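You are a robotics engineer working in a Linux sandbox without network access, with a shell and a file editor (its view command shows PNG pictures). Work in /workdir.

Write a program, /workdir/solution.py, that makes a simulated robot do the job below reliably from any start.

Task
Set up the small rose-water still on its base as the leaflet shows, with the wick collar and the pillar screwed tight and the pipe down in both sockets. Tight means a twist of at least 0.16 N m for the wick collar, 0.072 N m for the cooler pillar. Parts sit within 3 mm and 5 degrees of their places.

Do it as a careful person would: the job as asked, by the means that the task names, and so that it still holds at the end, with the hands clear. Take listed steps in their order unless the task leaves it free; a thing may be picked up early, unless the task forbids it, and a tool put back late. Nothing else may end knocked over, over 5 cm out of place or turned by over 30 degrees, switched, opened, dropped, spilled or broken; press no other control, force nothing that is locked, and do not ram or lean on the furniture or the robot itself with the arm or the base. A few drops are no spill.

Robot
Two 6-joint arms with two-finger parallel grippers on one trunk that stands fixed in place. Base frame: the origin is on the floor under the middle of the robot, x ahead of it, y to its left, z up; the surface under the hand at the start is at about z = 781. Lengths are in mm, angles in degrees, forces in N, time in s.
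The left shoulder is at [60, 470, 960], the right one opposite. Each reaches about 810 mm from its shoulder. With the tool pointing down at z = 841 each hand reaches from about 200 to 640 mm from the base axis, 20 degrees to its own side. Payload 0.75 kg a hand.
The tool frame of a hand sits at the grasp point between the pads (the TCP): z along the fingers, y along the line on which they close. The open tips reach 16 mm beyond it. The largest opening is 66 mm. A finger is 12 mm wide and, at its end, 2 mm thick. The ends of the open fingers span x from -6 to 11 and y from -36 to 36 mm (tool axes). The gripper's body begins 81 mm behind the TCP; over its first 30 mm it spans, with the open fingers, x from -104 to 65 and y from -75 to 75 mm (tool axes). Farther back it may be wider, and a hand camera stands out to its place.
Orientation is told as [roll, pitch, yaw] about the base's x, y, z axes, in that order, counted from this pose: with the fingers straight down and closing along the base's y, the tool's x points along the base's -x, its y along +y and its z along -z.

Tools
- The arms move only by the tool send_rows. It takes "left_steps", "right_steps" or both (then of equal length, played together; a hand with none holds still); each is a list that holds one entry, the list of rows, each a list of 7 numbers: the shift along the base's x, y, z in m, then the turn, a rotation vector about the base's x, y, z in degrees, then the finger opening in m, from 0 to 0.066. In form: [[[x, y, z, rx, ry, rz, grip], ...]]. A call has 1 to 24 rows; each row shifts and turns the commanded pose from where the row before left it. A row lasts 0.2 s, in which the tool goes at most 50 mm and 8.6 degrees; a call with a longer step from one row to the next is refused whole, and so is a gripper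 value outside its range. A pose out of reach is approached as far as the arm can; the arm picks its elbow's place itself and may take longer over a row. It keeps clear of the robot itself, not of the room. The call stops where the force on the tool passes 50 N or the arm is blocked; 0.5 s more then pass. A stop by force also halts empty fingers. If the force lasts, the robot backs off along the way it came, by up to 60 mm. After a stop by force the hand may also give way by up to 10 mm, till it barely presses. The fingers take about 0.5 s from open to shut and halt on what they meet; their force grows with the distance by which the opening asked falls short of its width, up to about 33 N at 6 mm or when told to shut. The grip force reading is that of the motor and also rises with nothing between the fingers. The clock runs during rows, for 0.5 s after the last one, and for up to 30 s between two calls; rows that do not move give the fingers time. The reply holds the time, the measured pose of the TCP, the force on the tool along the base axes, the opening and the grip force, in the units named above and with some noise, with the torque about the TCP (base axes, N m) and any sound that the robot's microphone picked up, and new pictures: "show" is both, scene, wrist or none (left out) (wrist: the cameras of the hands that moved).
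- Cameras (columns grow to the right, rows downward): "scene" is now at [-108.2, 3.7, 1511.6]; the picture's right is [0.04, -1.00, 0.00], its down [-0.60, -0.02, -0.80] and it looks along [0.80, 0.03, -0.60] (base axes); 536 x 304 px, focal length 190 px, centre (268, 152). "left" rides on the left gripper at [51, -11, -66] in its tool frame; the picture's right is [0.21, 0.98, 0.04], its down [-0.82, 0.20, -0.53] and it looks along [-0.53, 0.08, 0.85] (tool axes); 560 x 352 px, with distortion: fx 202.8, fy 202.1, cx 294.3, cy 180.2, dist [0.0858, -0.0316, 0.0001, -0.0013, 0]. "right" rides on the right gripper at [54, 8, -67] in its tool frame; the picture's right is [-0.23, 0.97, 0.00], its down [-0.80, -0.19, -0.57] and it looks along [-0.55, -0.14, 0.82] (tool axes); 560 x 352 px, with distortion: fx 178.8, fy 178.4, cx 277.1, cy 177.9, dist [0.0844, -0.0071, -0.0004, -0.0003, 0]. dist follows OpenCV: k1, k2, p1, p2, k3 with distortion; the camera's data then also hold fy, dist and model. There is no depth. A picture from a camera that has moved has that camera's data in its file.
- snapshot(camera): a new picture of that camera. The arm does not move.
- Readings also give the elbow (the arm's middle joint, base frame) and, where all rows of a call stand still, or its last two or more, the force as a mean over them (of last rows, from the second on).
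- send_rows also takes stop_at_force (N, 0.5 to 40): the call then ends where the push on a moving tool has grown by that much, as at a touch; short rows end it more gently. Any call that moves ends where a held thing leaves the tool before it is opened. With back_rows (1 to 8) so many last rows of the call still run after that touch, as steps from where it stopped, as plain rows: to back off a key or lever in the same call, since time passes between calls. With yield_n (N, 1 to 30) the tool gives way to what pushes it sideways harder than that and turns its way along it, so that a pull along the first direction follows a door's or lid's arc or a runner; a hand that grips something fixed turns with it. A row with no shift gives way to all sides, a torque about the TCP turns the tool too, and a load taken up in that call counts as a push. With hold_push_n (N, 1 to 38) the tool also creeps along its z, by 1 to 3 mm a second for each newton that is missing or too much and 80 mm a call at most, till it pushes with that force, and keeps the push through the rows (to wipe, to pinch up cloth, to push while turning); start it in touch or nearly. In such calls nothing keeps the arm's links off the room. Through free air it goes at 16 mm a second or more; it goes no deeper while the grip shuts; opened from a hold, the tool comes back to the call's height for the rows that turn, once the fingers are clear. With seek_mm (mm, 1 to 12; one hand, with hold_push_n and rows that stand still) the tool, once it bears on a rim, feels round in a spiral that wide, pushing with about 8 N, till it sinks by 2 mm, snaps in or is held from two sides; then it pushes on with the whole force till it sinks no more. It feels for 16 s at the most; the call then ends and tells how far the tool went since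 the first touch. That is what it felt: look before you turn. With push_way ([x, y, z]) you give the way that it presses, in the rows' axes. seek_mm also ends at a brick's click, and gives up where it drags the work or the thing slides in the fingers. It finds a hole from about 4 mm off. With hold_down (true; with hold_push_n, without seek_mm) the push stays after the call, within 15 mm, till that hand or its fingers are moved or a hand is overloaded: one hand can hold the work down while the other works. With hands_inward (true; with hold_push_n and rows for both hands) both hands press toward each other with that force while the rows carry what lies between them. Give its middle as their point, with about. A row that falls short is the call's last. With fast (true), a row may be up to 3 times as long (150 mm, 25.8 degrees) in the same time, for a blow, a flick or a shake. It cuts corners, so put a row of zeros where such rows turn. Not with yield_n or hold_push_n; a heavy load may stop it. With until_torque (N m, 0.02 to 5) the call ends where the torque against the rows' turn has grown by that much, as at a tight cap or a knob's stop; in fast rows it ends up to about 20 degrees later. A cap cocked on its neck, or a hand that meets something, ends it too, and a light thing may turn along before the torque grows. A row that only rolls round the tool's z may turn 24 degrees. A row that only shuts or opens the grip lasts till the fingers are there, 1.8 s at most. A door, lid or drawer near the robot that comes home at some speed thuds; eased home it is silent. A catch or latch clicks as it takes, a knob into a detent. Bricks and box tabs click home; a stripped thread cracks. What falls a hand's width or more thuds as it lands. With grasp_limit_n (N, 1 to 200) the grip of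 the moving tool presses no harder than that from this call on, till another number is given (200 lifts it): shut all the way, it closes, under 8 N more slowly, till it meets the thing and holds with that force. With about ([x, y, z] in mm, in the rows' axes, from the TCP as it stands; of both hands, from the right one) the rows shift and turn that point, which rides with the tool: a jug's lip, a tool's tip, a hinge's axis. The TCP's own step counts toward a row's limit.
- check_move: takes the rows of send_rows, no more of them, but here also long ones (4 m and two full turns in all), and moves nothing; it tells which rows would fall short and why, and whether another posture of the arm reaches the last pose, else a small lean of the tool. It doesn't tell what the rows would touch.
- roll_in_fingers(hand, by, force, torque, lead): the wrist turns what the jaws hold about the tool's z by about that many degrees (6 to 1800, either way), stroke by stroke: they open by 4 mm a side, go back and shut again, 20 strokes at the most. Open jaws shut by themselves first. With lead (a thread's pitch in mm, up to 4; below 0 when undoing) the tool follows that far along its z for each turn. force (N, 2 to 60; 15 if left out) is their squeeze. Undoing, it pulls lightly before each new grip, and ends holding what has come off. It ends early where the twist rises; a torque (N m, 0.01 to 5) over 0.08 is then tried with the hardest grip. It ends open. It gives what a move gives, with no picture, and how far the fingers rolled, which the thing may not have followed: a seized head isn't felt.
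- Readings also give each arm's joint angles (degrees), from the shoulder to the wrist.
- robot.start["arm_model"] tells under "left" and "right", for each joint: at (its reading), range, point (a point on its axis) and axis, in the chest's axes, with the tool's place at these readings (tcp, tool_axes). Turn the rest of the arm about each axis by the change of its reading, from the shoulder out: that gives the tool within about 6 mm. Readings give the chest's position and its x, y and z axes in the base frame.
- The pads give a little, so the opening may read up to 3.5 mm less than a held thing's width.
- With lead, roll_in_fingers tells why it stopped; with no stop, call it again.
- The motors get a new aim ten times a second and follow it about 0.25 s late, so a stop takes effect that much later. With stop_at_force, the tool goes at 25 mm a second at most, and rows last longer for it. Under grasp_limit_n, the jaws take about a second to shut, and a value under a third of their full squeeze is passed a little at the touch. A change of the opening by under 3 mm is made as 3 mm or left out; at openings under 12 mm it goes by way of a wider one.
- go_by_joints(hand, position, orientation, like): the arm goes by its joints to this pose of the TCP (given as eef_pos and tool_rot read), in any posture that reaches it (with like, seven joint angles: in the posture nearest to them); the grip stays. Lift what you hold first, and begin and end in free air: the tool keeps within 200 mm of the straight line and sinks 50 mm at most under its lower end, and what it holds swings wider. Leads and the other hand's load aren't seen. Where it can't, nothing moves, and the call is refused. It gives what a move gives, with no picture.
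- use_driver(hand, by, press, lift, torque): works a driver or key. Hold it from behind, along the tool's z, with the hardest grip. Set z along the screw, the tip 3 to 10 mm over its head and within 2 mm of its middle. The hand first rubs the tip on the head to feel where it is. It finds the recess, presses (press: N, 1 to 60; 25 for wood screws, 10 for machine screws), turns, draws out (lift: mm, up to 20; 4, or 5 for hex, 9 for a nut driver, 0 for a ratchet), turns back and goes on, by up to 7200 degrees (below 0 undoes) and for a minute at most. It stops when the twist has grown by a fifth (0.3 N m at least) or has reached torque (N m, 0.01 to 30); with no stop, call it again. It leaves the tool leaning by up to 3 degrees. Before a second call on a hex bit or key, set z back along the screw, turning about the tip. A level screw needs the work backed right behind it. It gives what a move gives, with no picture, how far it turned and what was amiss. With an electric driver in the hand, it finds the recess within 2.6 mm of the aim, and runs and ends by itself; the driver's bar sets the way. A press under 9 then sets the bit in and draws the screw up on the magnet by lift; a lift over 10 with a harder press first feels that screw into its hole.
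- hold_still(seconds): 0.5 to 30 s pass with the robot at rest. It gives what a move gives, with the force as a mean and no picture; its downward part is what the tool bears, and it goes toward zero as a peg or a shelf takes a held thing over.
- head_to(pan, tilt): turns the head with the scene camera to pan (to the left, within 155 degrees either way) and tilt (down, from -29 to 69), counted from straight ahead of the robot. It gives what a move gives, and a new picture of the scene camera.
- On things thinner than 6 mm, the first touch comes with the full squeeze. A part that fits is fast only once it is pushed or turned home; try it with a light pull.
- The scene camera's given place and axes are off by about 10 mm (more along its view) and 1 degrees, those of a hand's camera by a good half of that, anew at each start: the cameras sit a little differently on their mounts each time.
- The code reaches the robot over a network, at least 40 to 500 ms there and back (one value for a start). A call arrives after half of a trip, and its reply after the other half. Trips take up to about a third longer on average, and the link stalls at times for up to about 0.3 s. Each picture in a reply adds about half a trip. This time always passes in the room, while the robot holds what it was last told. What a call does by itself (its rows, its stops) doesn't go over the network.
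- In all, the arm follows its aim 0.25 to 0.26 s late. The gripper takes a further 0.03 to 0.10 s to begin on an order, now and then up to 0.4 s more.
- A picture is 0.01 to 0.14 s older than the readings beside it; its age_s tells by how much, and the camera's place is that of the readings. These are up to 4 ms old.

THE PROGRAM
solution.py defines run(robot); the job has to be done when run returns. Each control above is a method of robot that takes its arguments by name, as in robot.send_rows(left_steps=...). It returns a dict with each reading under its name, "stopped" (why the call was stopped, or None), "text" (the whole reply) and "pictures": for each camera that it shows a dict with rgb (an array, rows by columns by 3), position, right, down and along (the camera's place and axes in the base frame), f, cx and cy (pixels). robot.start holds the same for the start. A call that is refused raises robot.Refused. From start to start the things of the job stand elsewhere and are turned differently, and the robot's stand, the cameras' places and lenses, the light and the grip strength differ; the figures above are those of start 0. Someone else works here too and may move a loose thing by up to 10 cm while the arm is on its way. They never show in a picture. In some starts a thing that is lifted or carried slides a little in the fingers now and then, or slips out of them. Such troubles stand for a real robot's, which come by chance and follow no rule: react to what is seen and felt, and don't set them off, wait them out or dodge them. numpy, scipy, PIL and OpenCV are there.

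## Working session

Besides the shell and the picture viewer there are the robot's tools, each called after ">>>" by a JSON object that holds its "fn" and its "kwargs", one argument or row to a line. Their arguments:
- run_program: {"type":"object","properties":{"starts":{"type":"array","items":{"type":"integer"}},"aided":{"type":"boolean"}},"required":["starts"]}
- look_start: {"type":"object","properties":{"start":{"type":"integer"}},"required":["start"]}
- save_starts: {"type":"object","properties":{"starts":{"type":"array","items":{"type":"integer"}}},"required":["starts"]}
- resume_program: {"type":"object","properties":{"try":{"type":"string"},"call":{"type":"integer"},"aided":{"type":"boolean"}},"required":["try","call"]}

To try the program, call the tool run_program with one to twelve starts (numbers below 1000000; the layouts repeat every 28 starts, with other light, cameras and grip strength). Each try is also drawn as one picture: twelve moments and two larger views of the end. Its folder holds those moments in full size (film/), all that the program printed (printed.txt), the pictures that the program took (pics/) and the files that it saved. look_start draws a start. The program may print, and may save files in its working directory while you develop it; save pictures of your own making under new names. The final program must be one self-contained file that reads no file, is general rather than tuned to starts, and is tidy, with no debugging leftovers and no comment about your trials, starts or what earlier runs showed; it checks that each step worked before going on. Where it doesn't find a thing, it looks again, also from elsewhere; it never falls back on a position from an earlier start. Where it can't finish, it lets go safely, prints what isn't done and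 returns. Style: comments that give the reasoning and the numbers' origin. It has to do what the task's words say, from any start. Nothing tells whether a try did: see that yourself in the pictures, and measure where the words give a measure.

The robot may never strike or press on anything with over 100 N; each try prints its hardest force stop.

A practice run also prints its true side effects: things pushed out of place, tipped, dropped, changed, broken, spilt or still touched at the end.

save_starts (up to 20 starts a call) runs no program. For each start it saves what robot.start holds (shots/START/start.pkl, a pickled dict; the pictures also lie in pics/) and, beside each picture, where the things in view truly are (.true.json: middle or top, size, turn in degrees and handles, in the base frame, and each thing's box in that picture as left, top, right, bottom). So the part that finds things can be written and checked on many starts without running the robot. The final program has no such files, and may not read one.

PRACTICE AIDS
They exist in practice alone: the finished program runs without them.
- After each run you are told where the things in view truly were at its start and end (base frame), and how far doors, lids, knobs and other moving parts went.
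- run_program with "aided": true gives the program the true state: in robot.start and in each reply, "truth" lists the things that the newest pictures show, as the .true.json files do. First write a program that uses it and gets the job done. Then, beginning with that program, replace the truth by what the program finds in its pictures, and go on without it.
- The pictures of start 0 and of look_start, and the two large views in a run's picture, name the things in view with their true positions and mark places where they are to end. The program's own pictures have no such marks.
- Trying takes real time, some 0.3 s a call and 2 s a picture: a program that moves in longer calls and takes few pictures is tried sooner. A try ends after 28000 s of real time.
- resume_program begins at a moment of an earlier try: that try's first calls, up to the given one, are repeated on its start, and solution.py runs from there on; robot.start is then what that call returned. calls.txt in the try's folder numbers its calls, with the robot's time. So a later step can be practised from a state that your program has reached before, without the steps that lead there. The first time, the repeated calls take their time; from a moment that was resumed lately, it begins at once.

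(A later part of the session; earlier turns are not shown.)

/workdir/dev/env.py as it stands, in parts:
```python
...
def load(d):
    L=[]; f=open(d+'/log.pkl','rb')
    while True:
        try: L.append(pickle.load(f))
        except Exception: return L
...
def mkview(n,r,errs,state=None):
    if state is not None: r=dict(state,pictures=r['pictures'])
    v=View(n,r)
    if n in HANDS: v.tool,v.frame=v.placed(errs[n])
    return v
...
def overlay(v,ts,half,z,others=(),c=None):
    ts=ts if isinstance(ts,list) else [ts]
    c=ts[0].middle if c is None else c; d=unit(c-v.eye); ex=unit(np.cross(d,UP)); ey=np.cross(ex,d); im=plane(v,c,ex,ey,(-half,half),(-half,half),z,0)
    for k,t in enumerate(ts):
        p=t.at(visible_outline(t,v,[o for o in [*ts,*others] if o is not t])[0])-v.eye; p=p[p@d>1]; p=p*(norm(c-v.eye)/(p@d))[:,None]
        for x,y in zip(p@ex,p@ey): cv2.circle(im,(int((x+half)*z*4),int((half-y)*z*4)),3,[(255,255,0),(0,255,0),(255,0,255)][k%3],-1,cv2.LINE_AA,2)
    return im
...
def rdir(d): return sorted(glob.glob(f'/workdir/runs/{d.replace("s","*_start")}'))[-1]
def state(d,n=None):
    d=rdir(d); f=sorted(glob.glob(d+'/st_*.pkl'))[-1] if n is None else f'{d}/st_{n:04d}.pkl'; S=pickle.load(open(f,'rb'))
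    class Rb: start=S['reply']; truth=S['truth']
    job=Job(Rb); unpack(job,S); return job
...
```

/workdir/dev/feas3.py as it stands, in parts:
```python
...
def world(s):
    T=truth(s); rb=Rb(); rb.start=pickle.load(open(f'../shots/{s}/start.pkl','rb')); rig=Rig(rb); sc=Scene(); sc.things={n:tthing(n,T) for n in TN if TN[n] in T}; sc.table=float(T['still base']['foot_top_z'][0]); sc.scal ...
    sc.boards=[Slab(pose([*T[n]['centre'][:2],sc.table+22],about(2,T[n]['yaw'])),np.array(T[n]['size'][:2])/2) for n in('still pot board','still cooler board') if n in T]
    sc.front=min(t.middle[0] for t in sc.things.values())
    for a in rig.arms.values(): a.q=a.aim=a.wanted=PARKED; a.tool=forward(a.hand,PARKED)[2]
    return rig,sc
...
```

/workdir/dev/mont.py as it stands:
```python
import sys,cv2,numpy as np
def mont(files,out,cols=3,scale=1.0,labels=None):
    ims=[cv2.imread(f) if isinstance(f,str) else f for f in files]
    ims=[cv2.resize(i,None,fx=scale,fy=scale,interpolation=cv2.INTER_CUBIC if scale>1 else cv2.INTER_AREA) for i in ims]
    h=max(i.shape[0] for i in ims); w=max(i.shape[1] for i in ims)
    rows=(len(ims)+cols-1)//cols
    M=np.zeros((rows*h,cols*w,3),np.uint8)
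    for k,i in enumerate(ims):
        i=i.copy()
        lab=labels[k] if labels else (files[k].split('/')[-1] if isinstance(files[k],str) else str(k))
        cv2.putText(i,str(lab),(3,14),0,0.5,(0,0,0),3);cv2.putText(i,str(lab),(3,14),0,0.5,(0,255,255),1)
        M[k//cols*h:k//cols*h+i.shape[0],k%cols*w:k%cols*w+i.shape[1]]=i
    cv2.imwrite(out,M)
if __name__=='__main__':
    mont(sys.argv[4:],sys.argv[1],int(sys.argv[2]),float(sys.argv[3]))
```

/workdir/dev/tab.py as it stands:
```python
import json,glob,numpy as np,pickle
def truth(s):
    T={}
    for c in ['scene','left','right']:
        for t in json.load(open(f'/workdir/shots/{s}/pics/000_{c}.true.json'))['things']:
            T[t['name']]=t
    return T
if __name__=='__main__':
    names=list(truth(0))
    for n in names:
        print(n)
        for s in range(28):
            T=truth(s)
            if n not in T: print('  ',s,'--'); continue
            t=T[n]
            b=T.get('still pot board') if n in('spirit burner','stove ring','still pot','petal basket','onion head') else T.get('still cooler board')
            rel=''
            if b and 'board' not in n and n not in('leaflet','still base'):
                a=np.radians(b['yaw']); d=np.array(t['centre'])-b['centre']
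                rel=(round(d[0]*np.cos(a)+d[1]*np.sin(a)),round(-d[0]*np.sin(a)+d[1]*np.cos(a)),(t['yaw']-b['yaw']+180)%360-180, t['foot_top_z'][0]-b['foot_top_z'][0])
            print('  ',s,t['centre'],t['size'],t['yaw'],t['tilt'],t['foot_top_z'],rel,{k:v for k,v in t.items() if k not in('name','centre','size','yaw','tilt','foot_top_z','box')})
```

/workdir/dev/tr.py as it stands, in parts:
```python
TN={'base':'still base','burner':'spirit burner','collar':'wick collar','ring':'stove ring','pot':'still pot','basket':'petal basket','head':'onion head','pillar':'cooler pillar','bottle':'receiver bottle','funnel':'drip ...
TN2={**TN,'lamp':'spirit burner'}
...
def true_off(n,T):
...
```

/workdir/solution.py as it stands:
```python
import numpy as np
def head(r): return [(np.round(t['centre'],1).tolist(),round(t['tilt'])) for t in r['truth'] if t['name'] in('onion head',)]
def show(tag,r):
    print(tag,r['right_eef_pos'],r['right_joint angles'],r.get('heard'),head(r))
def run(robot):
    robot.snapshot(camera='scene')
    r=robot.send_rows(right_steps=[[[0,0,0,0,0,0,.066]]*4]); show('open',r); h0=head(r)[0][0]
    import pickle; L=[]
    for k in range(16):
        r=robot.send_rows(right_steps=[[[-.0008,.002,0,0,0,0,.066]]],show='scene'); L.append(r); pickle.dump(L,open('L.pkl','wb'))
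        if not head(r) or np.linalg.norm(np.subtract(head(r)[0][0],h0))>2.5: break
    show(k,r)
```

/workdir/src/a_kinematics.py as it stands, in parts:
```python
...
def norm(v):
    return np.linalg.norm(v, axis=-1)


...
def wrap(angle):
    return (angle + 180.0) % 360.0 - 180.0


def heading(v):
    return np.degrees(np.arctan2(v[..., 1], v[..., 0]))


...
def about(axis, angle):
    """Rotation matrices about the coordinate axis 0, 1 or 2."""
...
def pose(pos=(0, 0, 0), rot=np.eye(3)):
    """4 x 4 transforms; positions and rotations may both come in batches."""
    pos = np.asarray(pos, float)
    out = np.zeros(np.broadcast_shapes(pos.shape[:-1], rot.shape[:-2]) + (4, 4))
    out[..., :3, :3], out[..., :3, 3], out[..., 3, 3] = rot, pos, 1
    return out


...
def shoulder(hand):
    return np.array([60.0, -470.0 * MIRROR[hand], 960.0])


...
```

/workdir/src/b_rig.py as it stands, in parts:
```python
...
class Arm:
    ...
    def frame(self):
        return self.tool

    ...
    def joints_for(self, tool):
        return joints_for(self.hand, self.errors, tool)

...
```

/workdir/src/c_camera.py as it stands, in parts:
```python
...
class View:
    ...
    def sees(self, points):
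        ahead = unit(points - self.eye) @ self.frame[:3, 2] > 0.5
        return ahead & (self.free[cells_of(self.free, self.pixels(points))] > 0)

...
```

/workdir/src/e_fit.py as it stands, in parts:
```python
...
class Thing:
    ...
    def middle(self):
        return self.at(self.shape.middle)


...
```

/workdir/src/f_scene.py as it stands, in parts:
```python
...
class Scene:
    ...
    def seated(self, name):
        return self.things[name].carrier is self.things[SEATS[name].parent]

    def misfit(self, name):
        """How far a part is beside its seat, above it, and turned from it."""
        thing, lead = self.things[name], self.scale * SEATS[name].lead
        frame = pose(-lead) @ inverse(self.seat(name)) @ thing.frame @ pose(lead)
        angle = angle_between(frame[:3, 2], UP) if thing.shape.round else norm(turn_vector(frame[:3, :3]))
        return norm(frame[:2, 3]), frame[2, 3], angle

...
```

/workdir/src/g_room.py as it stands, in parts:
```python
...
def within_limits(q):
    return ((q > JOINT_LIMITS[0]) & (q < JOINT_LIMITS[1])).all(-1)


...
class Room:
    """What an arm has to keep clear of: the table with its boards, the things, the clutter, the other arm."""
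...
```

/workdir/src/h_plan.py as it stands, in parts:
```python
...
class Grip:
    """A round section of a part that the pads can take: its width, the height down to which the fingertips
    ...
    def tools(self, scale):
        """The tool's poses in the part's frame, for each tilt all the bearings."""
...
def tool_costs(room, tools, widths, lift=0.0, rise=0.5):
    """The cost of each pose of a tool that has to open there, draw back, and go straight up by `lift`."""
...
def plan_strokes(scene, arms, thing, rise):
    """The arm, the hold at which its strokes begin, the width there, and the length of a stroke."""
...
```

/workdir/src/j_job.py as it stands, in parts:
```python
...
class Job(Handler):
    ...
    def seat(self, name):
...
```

```bash
cd /workdir/dev; cat >> env.py <<'E'
def views_of(d,lo,hi,job,L=None):
    L=L or load(rdir(d)); errs={a.hand:a.errors for a in job.arms}; st={}; out=[]
    for i,(n,a,r) in enumerate(L[:hi+1]):
        st={**st,**r}
        if i>=lo: out+=[mkview(k,r,errs,st) for k in r.get('pictures',{}) if k in HANDS]
    return out
E
python3 - <<'E'
from env import *
for d,n in (('034s18',1082),('034s4',None),('034s9',None),('032s0',None)):
    try: job=state(d,n)
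    except Exception as e: print(d,e); continue
    sc=job.scene; T=job.rig.robot.truth
    print(d)
    for k in ('head','pillar','drum','pipe'):
        t=sc.things[k]; print('  ',k,np.round(sc.misfit(k),1),sc.seated(k),(t.middle-sc.things['base'].middle-np.subtract(T[TN[k]]['centre'],T['still base']['centre']))@sc.things['base'].frame[:3,:3],true_off(k,T))
job=state('034s18',1082); sc=job.scene
V=views_of('034s18',1037,1082,job); p=sc.things['pipe']
V=[v for v in V if v.sees(p.middle[None])[0]]
mont([overlay(v,[p,sc.things['drum'],sc.things['head']],130,1.5) for v in V[:8]],'m1.png',4,1)
E
```

```text
034s18
   head [0.3 0.8 0.4] True [-1.18 -0.94  0.58] head [ 1.   0.  -0.4] yaw -131 tilt 0 base 398,-99,147
   pillar [0.1 0.1 0.1] True [-0.89  1.2  -0.39] pillar [ 0.3 -1.5 -0.8] yaw -112 tilt 0 base 398,-99,147
   drum [1.1 1.9 1.7] True [-1.57  1.53 -0.46] drum [ 1.  -1.7 -0.1] yaw 0 tilt 2 base 398,-99,147
   pipe [7.9 1.7 8.2] False [-0.97  3.77 -0.37] pipe [ 0.7 -2.9 -0.2] yaw -1 tilt 2 base 398,-99,147
034s4
   head [0.3 0.4 1.1] True [-1.41 -0.57 -1.01] head [ 2.2  0.2 -0. ] yaw 159 tilt 0 base 478,-94,-89
   pillar [0.2 0.7 0.1] True [-0.17 -1.25  0.4 ] pillar [ 0.1  0.1 -1.3] yaw 129 tilt 0 base 478,-94,-89
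   drum [1.4 1.1 1.9] True [-0.84 -0.66 -0.73] drum [ 1.5 -0.1 -0.3] yaw 2 tilt 2 base 478,-94,-89
   pipe [2.3 0.3 2.3] True [-0.89  2.91 -1.72] pipe [ 1.6 -1.2 -0.1] yaw 0 tilt 1 base 478,-94,-89
034s9
   head [1.5 0.3 0.8] True [-0.62  0.83 -1.01] head [0.7 2.4 0.8] yaw 75 tilt 0 base 584,1,-73
   pillar [0.4 0.2 0.1] True [-1.54  0.11 -0.8 ] pillar [ 1.3 -0.3 -1. ] yaw -108 tilt 0 base 584,1,-73
   drum [0.8 2.5 2.1] True [-0.63  0.85 -0.29] drum [ 0.6 -0.5  0. ] yaw 0 tilt 2 base 584,1,-73
   pipe [1.6 1.2 3.2] True [-0.9   1.97 -0.78] pipe [ 0.9 -1.   0.3] yaw -2 tilt 2 base 584,1,-73
032s0
   head [ 0.3 -0.1  0.4] True [ 2.04 -0.13  0.34] head [-1.1  0.5  0.2] yaw 163 tilt 0 base 555,-134,-75
   pillar [0.1 1.2 0.6] True [ 0.09 -2.   -0.31] pillar [ 0.2 -0.2 -0.9] yaw -37 tilt 0 base 555,-134,-75
   drum [0.5 0.3 1.7] True [ 1.47 -2.17 -2.51] drum [-0.7  0.2  0.2] yaw -2 tilt 2 base 555,-134,-75
   pipe [0.1 0.7 0.4] True [ 1.94 -0.01 -2.07] pipe [-0.8 -1.4  0.4] yaw -1 tilt 1 base 555,-134,-75
```

View /workdir/dev/m1.png

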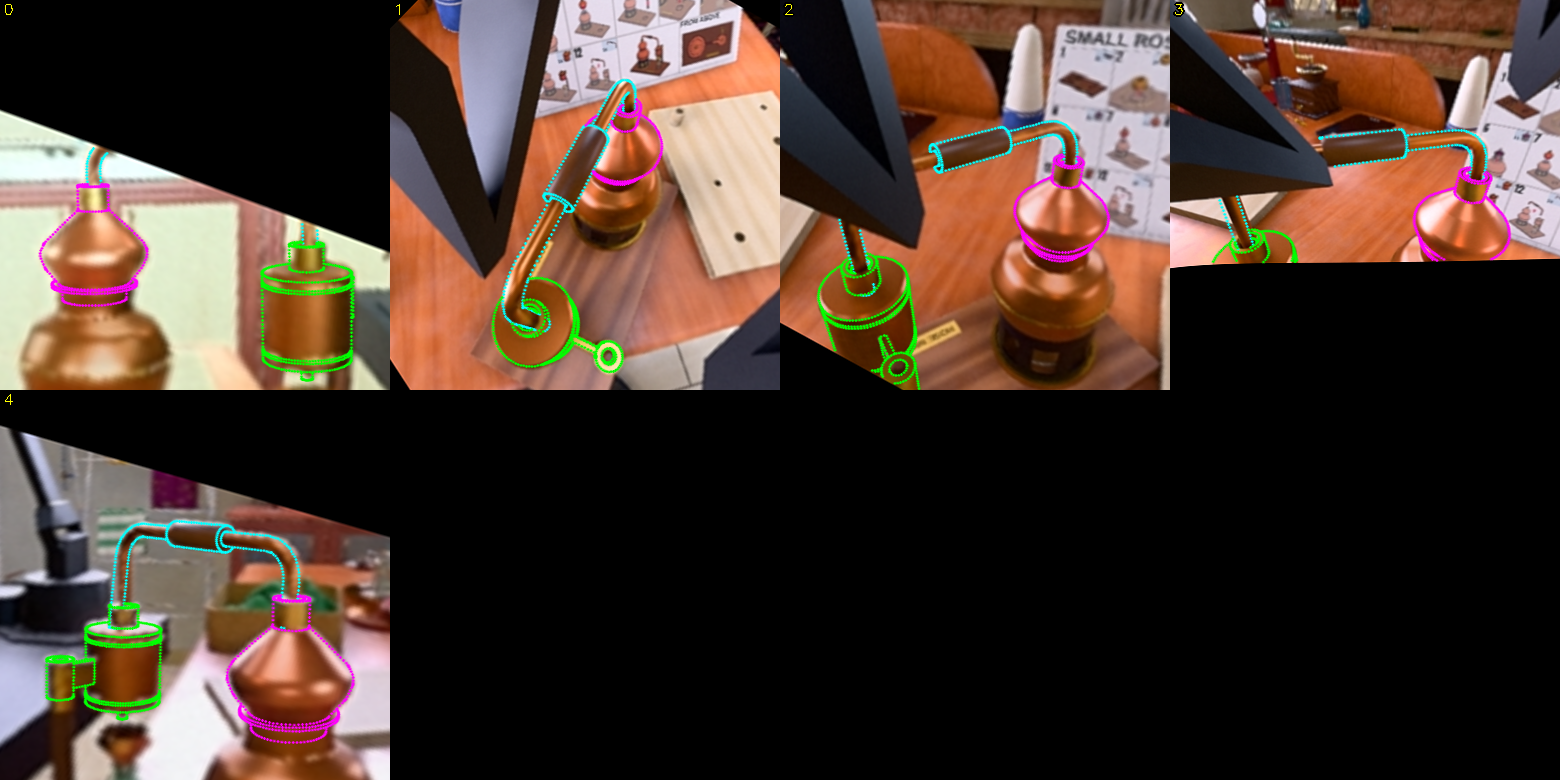

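```bash
cd /workdir/dev; ls ../runs/034_start18 | grep -v st_ | tr '\n' ' '; cat feas3.py; cat mock.py; python3 -c "
import pickle
s=pickle.load(open('/workdir/shots/0/start.pkl','rb')) if __import__('os').path.exists('/workdir/shots/0/start.pkl') else None
print([(j['range']) for j in s['arm_model']['right']['joints']] if 'joints' in s['arm_model']['right'] else s['arm_model']['right'])"
```

```text
cal2.pkl calls.txt dbg.txt film film.png log.pkl pics printed.txt solution.py from env import *
from tab import truth
import env
class Rb: pass
def world(s):
    T=truth(s); rb=Rb(); rb.start=pickle.load(open(f'../shots/{s}/start.pkl','rb')); rig=Rig(rb); sc=Scene(); sc.things={n:tthing(n,T) for n in TN if TN[n] in T}; sc.table=float(T['still base']['foot_top_z'][0]); sc.scale=sc.things['base'].scale
    sc.boards=[Slab(pose([*T[n]['centre'][:2],sc.table+22],about(2,T[n]['yaw'])),np.array(T[n]['size'][:2])/2) for n in('still pot board','still cooler board') if n in T]
    sc.front=min(t.middle[0] for t in sc.things.values())
    for a in rig.arms.values(): a.q=a.aim=a.wanted=PARKED; a.tool=forward(a.hand,PARKED)[2]
    return rig,sc
if __name__=='__main__':
  for s in map(int,sys.argv[1:]):
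    rig,sc=world(s); out=[]; t0=time.time(); arms=list(rig.arms.values()); sc.clutter=np.zeros((1,3))
    env.dbg=lambda *a: None if 'meet' in a[0] else out.append(f'| str {a[1]} {a[2][0]}{a[3]:.0f}/{a[5]:.0f}' if 'strokes' in a[0] else f'| {a[0][:3]} {a[1]:.0f} '+'>'.join(f'{h[0]}{w}/{t}' for h,w,t in a[2]))
    def place(t):
        seat=sc.seat(t.name); ch=plan_passage(sc,arms,t,lambda h,r:h.costs_at(r,seat,SEATS[t.name].depth+45,t.shape.round))
        if len(ch)==1 and float(out[-1].split()[2])<15: out.pop()
    for n in SEATS:
        if n not in sc.things: sc.things[n]=Thing(n,sc.seat(n),sc.scale); out.append('| ?'); continue
        t=sc.things[n]; b=sc.things['burner']
        try:
          if n=='collar':
            holder=max(arms,key=lambda a:norm(t.middle-shoulder(a.hand))); _,hold,w=plan_passage(sc,arms,b,hold_like(holder,40,105))[-1]
            axial=pose((33*b.scale+18)*UP,about(2,heading(hold[:3,2]))@TOOL_DOWN)
            F,c=meeting_place(sc,b,[(holder,hold,w)]+[(holder.other,x,30) for x in swung(axial,np.array([90.,180,-90]))],30); out.append(f'M{c:.0f}')
            b.ride_on(None); b.frame=F; holder.tool=F@hold; holder.q=holder.joints_for(holder.tool); b.ride_on(holder); holder.load=b; rig.reply[holder.hand+'_finger_gap']=w
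            plan_passage(sc,arms,t,hold_like(holder.other,20,0)); t.frame=sc.seat(n)@pose(6*UP); t.ride_on(b); plan_strokes(sc,[holder.other],t,0); place(b)
          else: place(t)
          if n=='pillar': t.frame=sc.seat(n); plan_strokes(sc,arms,t,.5)
        except Failure as e: out.append('| '+str(e).upper())
        for a in arms: a.load=None; a.q=PARKED
        for x in (b,t): x.ride_on(sc.things[SEATS[x.name].parent]); x.frame=sc.seat(x.name)
    print(f'{s:2d}',' '.join(out),round(time.time()-t0),'s',flush=True)
"""offline kinematic mock: python3 mock.py LAYOUT[:drop1,drop2[:seed]] ...  (runs /workdir/solution.py built with rec)"""
import sys,os,time,traceback
sys.path.insert(0,'/workdir/dev'); from tab import truth as layout
os.makedirs(f'/tmp/mock{os.getpid()}',exist_ok=True); os.chdir(f'/tmp/mock{os.getpid()}')
exec(compile(open('/workdir/solution.py').read(),'/workdir/solution.py','exec'))
EDG={}
def picture_edges(rgb): return EDG[int(rgb[0,0,0])+256*int(rgb[0,0,1])]
Arm.lag=lambda s,q: s.trim[0]+s.drag*(s.trim[1]-s.trim[0])
def make_scene(s):
    T=layout(s)
    for d in glob.glob(f'/workdir/runs/03*_start{s}/log.pkl')[:1]:
        f=open(d,'rb')
        for _ in range(12): T={**{t['name']:t for t in pickle.load(f)[2].get('truth',[])},**T}
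    sc=Scene(); sc.things={n:tthing(n,T) for n in ('base',*SEATS)}; sc.scale=sc.things['base'].scale; sc.things['base'].frame=moved(sc.things['base'].frame,2*UP); sc.table=sc.things['base'].frame[2,3]
    for n,g in (('still pot board',('pot','ring','head','burner','basket')),('still cooler board',('pillar','bottle','drum','pipe','collar'))):
        sc.boards.append(Slab(pose([*T[n]['centre'][:2],sc.table+22],about(2,T[n]['yaw'])),np.array(T[n]['size'][:2])/2) if n in T else Slab(pose([*np.mean([sc.things[k].middle[:2] for k in g],0),sc.table+22]),np.array([140,110])))
    sc.front=min(t.middle[0] for t in sc.things.values()); sc.clutter=np.zeros((1,3)); return sc
class Hand:
    def __init__(s,h): s.hand=h; s.frame=forward(h,PARKED)[2]; s.gap=66.; s.on=None
    def goes_with(s,o): return s is o
class Mock:
    class Refused(Exception): pass
    def __init__(s,lay,drops,seed):
        s.sc=make_scene(lay); s.H={h:Hand(h) for h in HANDS}; s.t=0.; s.drops=drops; s.rng=np.random.default_rng(seed); s.wait=s.rng.integers(1,9); s.T={h:np.zeros(3) for h in HANDS}
        st=pickle.load(open(f'/workdir/shots/{lay}/start.pkl','rb')); s.pic=st['pictures']; s.br={h:View(h,st).bracket for h in HANDS}; s.start=s.reply()
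    def reply(s,cams=(),stopped=None):
        r=dict(time_s=round(s.t,1),stopped=stopped,text='',pictures={})
        for h,a in s.H.items():
            r|={h+'_eef_pos':a.frame[:3,3].tolist(),h+'_tool_rot':Rotation.from_matrix(a.frame[:3,:3]@TOOL_DOWN).as_euler('xyz',degrees=True).tolist(),h+'_joint angles':np.insert(backward(h,a.frame),2,0).tolist(),h+'_finger_gap':round(a.gap,1),h+'_grip_force':0,h+'_contact_force':[0,0,0],h+'_ft_torque':s.T[h].tolist()}
        for c in cams:
            F=s.H[c].frame@s.br[c]; k=len(EDG)%60000; rgb=np.zeros((352,560,3),np.uint8); rgb[0,0,:2]=k%256,k//256
            r['pictures'][c]=dict(s.pic[c],rgb=rgb,position=F[:3,3],right=F[:3,0],down=F[:3,1],along=F[:3,2]); v=View(c,r); ts=[Thing(t.name,t.frame,t.scale) for t in s.sc.things.values()]
            a=s.rng.uniform(0,7,900); P=[s.rng.uniform(0,[560,352],(900,2))]; N=[np.c_[np.cos(a),np.sin(a)]]
            for t in ts:
                l,n,w=visible_outline(t,v,[o for o in ts if o is not t]); m=(np.sin(l@[.2,.13,.3])<.7); P.append(v.pixels(t.at(l[m]))); N.append(n[m])
            P,N=np.vstack(P),np.vstack(N); P=np.vstack([P+d*N[:,::-1]*[1,-1] for d in(-1,0,1)]); EDG[k]=(P+s.rng.normal(0,.2,P.shape),np.tile(N,(3,1)),np.full(len(P),10.))
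            if k>80: EDG[k-80]=None
        return r
    def snapshot(s,camera): return s.reply([camera])
    def head_to(s,**k): return s.reply()
    def go_by_joints(s,hand,position,orientation,like): s.H[hand].frame=pose(position,Rotation.from_euler('xyz',orientation,degrees=True).as_matrix()@TOOL_DOWN); return s.reply()
    def send_rows(s,show=None,grasp_limit_n=None,**steps):
        sc=s.sc; stopped=None
        for k,(rows,) in steps.items():
            a=s.H[k[:-6]]; o=s.H['left' if a.hand=='right' else 'right']; assert 0<len(rows)<=24; s.T[a.hand]=np.zeros(3)
            for r in map(np.array,rows):
                assert norm(r[:3])<=.05 and norm(r[3:6])<=8.6 and 0<=r[6]<=.066; s.t+=.2
                t=a.on
                if t and t.carrier is a and SEATS[t.name].thread and norm(r[3:6])>3 and np.all(np.abs(np.subtract(sc.misfit(t.name),[0,SEATS[t.name].thread,0]))<[2,3,4]): t.ride_on(sc.things[SEATS[t.name].parent]); t.frame=sc.seat(t.name)@pose(SEATS[t.name].thread*UP)
                a.frame=pose(a.frame[:3,3]+1000*r[:3],turn(r[3:6])@a.frame[:3,:3]); assert np.isfinite(backward(a.hand,a.frame)).all()
                if t and SEATS[t.name].thread and sc.seated(t.name):
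                    h=max(sc.misfit(t.name)[1]+r[3:6]@t.frame[:3,2]*SEATS[t.name].pitch/360,0); t.frame=sc.seat(t.name)@pose(h*UP); s.T[a.hand]=.3*t.frame[:3,2]*(h<1e-6)
                if r[6]==0 and not a.on and a.gap>0:
                    g,a.gap=a.gap,0.
                    for t in sc.others(sc.things['base']):
                        p=transform(inverse(a.frame),t.at(t.shape.skin)); p=p[(abs(p[:,0]-2.5)<5)&(abs(p[:,2]-6)<10)&(abs(p[:,1])<g/2+1)]
                        if len(p) and max(np.ptp(p[:,1]),4)>a.gap: a.gap=max(np.ptp(p[:,1]),4); a.on=t
                    if a.on and a.on.name=='collar' and sc.seated('collar') and not o.on: a.on=sc.things['burner']
                    if a.on and not(SEATS[a.on.name].thread and sc.seated(a.on.name)): a.on.ride_on(a)
                elif r[6]>0:
                    a.gap=1000*r[6]; t,a.on=a.on,None
                    if t and t.carrier is a:
                        t.ride_on(None); b,h,an=sc.misfit(t.name)
                        if o.on and o.on.goes_with(t): o.on=t; t.ride_on(o)
                        elif b<2.5 and h<SEATS[t.name].depth+2 and an<6: t.ride_on(sc.things[SEATS[t.name].parent]); t.frame=sc.seat(t.name)@pose(SEATS[t.name].thread*UP)
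            t=a.on
            if t and t.carrier is a and s.drops and t.name==s.drops[0] and norm(np.array(rows)[:,:3]).sum()>.02:
                s.wait-=2
                if s.wait<=0:
                    s.drops.pop(0); s.wait=s.rng.integers(1,9); a.on=None; a.gap=0.; t.ride_on(None); stopped='the held thing left the tool'; st=lying_turns(t.shape)
                    while True:
                        R=about(2,s.rng.uniform(0,360))@st[s.rng.integers(len(st))]; xy=s.rng.normal(t.middle[:2],80)[None]; p=sc.ground(xy,.6*t.shape.radius)[0]; e=t.scale*(t.shape.skin[::5]-t.shape.middle)@R.T; p=p-e[:,2].min()*UP
                        if xy[0,0]>sc.front and sc.ground(xy,.6*t.shape.radius)[0,2]==sc.ground(xy,-10)[0,2] and cKDTree(np.vstack([x.at(x.shape.skin[::3]) for x in sc.others(t) if x.name!='base'])).query(p+e)[0].min()>8: break
                    t.frame=pose(p,R)@pose(-t.scale*t.shape.middle); print('   DROP',t.name,p.round(),angle_between(R[:,2],UP).round())
        s.t+=.7; return s.reply([k[:-6] for k in steps] if show else (),stopped)
for arg in sys.argv[1:]:
    lay,drops,seed=(arg.split(':')+['','0'][arg.count(':'):])[:3]; t0=time.time(); _dbg=open(f'/tmp/mock_{arg}.txt','w'); print('##',arg)
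    def ex(job):
        job.scene=make_scene(int(lay))
        for a in job.arms: job.rig.snapshot(a.hand)
    Job.explore=ex; Rec.put=lambda *a:0
    try: m=Mock(int(lay),[d for d in drops.split(',') if d],int(seed)); run(m); print('  ',round(m.t),'sim s',round(time.time()-t0),'s; not home:',[n for n in SEATS if not m.sc.seated(n) or m.sc.misfit(n)[1]>.1],flush=True)
    except Exception: print(''.join(traceback.format_exc().splitlines(True)[-8:]),flush=True)
{'at': [22.09, 1.82, 0.0, 90.78, 0.02, 88.04, 21.94], 'range': [[-175.0, 175.0], [-104.0, 70.0], [0.0, 0.0], [2.0, 178.0], [-175.0, 175.0], [-105.0, 126.0], [-175.0, 175.0]], 'point': [[60.0, -470.0, -48.1], [60.0, -470.0, 0.0], [60.0, -470.0, 0.0], [124.0, -444.0, 298.0], [309.1, -368.9, 288.9], [401.7, -331.3, 284.4], [400.6, -331.7, 179.6]], 'axis': [[0.0, 0.0, 1.0], [-0.3761, 0.9266, 0.0], [0.0, 0.0, 0.0], [-0.3761, 0.9266, 0.0], [0.9256, 0.3757, -0.0453], [-0.3761, 0.9266, 0.0003], [-0.0104, -0.0039, -0.9999]], 'slides': [False, False, False, False, False, False, False], 'tcp': [399.7, -332.1, 84.6], 'tool_axes': [[-1.0, -0.0017, 0.0096], [-0.0018, 1.0, -0.0039], [-0.0096, -0.0039, -0.9999]]}
```

```bash
cd /workdir/dev; cat > feas4.py <<'E'
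from feas3 import *
import env
b0=env.backward; s0=env.strain; w0=env.within_limits
def bB(hand,tool):
    q=b0(hand,tool); q[...,3]=wrap(q[...,3]+180); q[...,5]=wrap(q[...,5]+180); q[...,4]*=-1; return q
def ab(q):
    q=q.copy(); q[...,4]=np.where(q[...,4]<-100,200,np.abs(q[...,4])); return q
env.within_limits=lambda q:w0(ab(q)); env.strain=lambda q:s0(ab(q))
for s in range(28):
    rig,sc=world(s); arms=list(rig.arms.values()); sc.clutter=np.zeros((1,3)); out=[]
    for n in list(SEATS)[:7]:
        sc.things[n]=Thing(n,sc.seat(n),sc.scale)
    d=[round(norm((sc.seat('pillar')[:3,3]-shoulder(h))[:2])) for h in HANDS]
    if min(d)<660: continue
    env.dbg=lambda *a: out.append(f'{a[1]} {a[2][0]} tilt{a[3]:.0f} z{a[4]:.0f} span{a[5]:.0f}')
    for f in (b0,bB):
        env.backward=f
        try: plan_strokes(sc,arms,sc.things['pillar'],.5)
        except Failure: pass
    print(s,d,out,flush=True)
E
python3 feas4.py
```

```text
2 [755, 769] ['inf l tilt0 z114 span20', '57.0 r tilt85 z106 span30']
3 [701, 665] ['20.4 r tilt45 z115 span90', '22.0 r tilt80 z108 span100']
5 [750, 670] ['21.2 r tilt45 z119 span90', '22.6 r tilt80 z112 span100']
9 [806, 734] ['36.1 r tilt55 z111 span50', '33.9 r tilt80 z106 span60']
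12 [839, 685] ['22.8 r tilt50 z118 span80', '24.3 r tilt75 z113 span90']
13 [716, 759] ['46.6 l tilt50 z116 span40', '57.8 r tilt85 z109 span30']
14 [681, 719] ['29.3 l tilt40 z114 span80', '27.6 r tilt80 z106 span70']
16 [766, 674] ['21.5 r tilt50 z116 span90', '22.0 r tilt90 z109 span90']
19 [799, 706] ['26.8 r tilt55 z114 span80', '29.5 r tilt75 z110 span70']
20 [731, 757] ['49.4 r tilt60 z111 span40', '42.1 r tilt90 z106 span40']
25 [755, 705] ['26.2 r tilt50 z75 span70', '26.6 r tilt80 z110 span70']
27 [719, 665] ['19.4 r tilt45 z115 span90', '22.4 r tilt80 z108 span90']
```

```bash
cd /workdir/dev; cat > feas5.py <<'E'
exec(open('feas4.py').read().split('for s in range')[0])
env.BEARINGS=np.arange(0,360,2.5)
for s in map(int,sys.argv[1:]):
    rig,sc=world(s); arms=list(rig.arms.values()); sc.clutter=np.zeros((1,3)); out=[]
    for n in list(SEATS)[:7]: sc.things[n]=Thing(n,sc.seat(n),sc.scale)
    p=sc.things['pillar']; b=sc.things['base']; print(s,b.middle.round(),heading(b.frame[:3,0]).round(),p.middle.round(),[(x.frame[:3,3].round(),x.half,heading(x.frame[:3,0]).round()) for x in sc.boards])
    for arm in arms:
        room=Room(sc,arm,p,PARKED); h=heading(p.middle-shoulder(arm.hand))
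        for low in (100,60,30):
          for tilt in range(45,111,5):
            g=Grip(16.6,low,12,tilts=(tilt,tilt)); tools=pose(p.frame[:3,3],about(2,h-45))@g.tools(p.scale)[:37]; row=[]
            for f in (b0,bB):
                env.backward=f; c=tool_costs(room,tools,np.full(37,16.6)); q=arm.joints_for(tools)
                row.append(''.join('#' if np.isfinite(x) else 'c' if env.within_limits(y) else '.' if np.isfinite(y).all() else ' ' for x,y in zip(c,q)))
            if '#' in ''.join(row): print(arm.hand[0],low,f'{tilt:3d}','|'.join(row))
E
python3 feas5.py 2
```

```text
2 [571.  68. 794.] -64.0 [660.  11. 875.] [(array([ 604., -255.,  800.]), array([124., 148.]), np.float64(-79.0)), (array([467., 374., 800.]), array([114. , 142.5]), np.float64(-70.0))]
l 100  55           .ccccccccccccc##.          |          .ccccc.....ccc##.          
r 100  60             ..#########..            |            ..##.....##..            
r 100  65          ..####cc...cc####..         |         ..####cc...cc####..         
r 100  70         ..####.........####..        |        ..####.........####..        
r 100  75        ...####.........####...       |       ...####.........####...       
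r 100  80       ....######.....######....      |      ....######.....######....      
r 100  85       .....######...######.....      |      .....###############.....      
r 100  90       .......###c...c###.......      |      .......###########.......      
r 60  70         .....#.........#.....        |        .....#.........#.....        
r 60  75        ......#.........#......       |       ......#.........#......       
r 60  80        ........##...##........       |       ........#######........       
```

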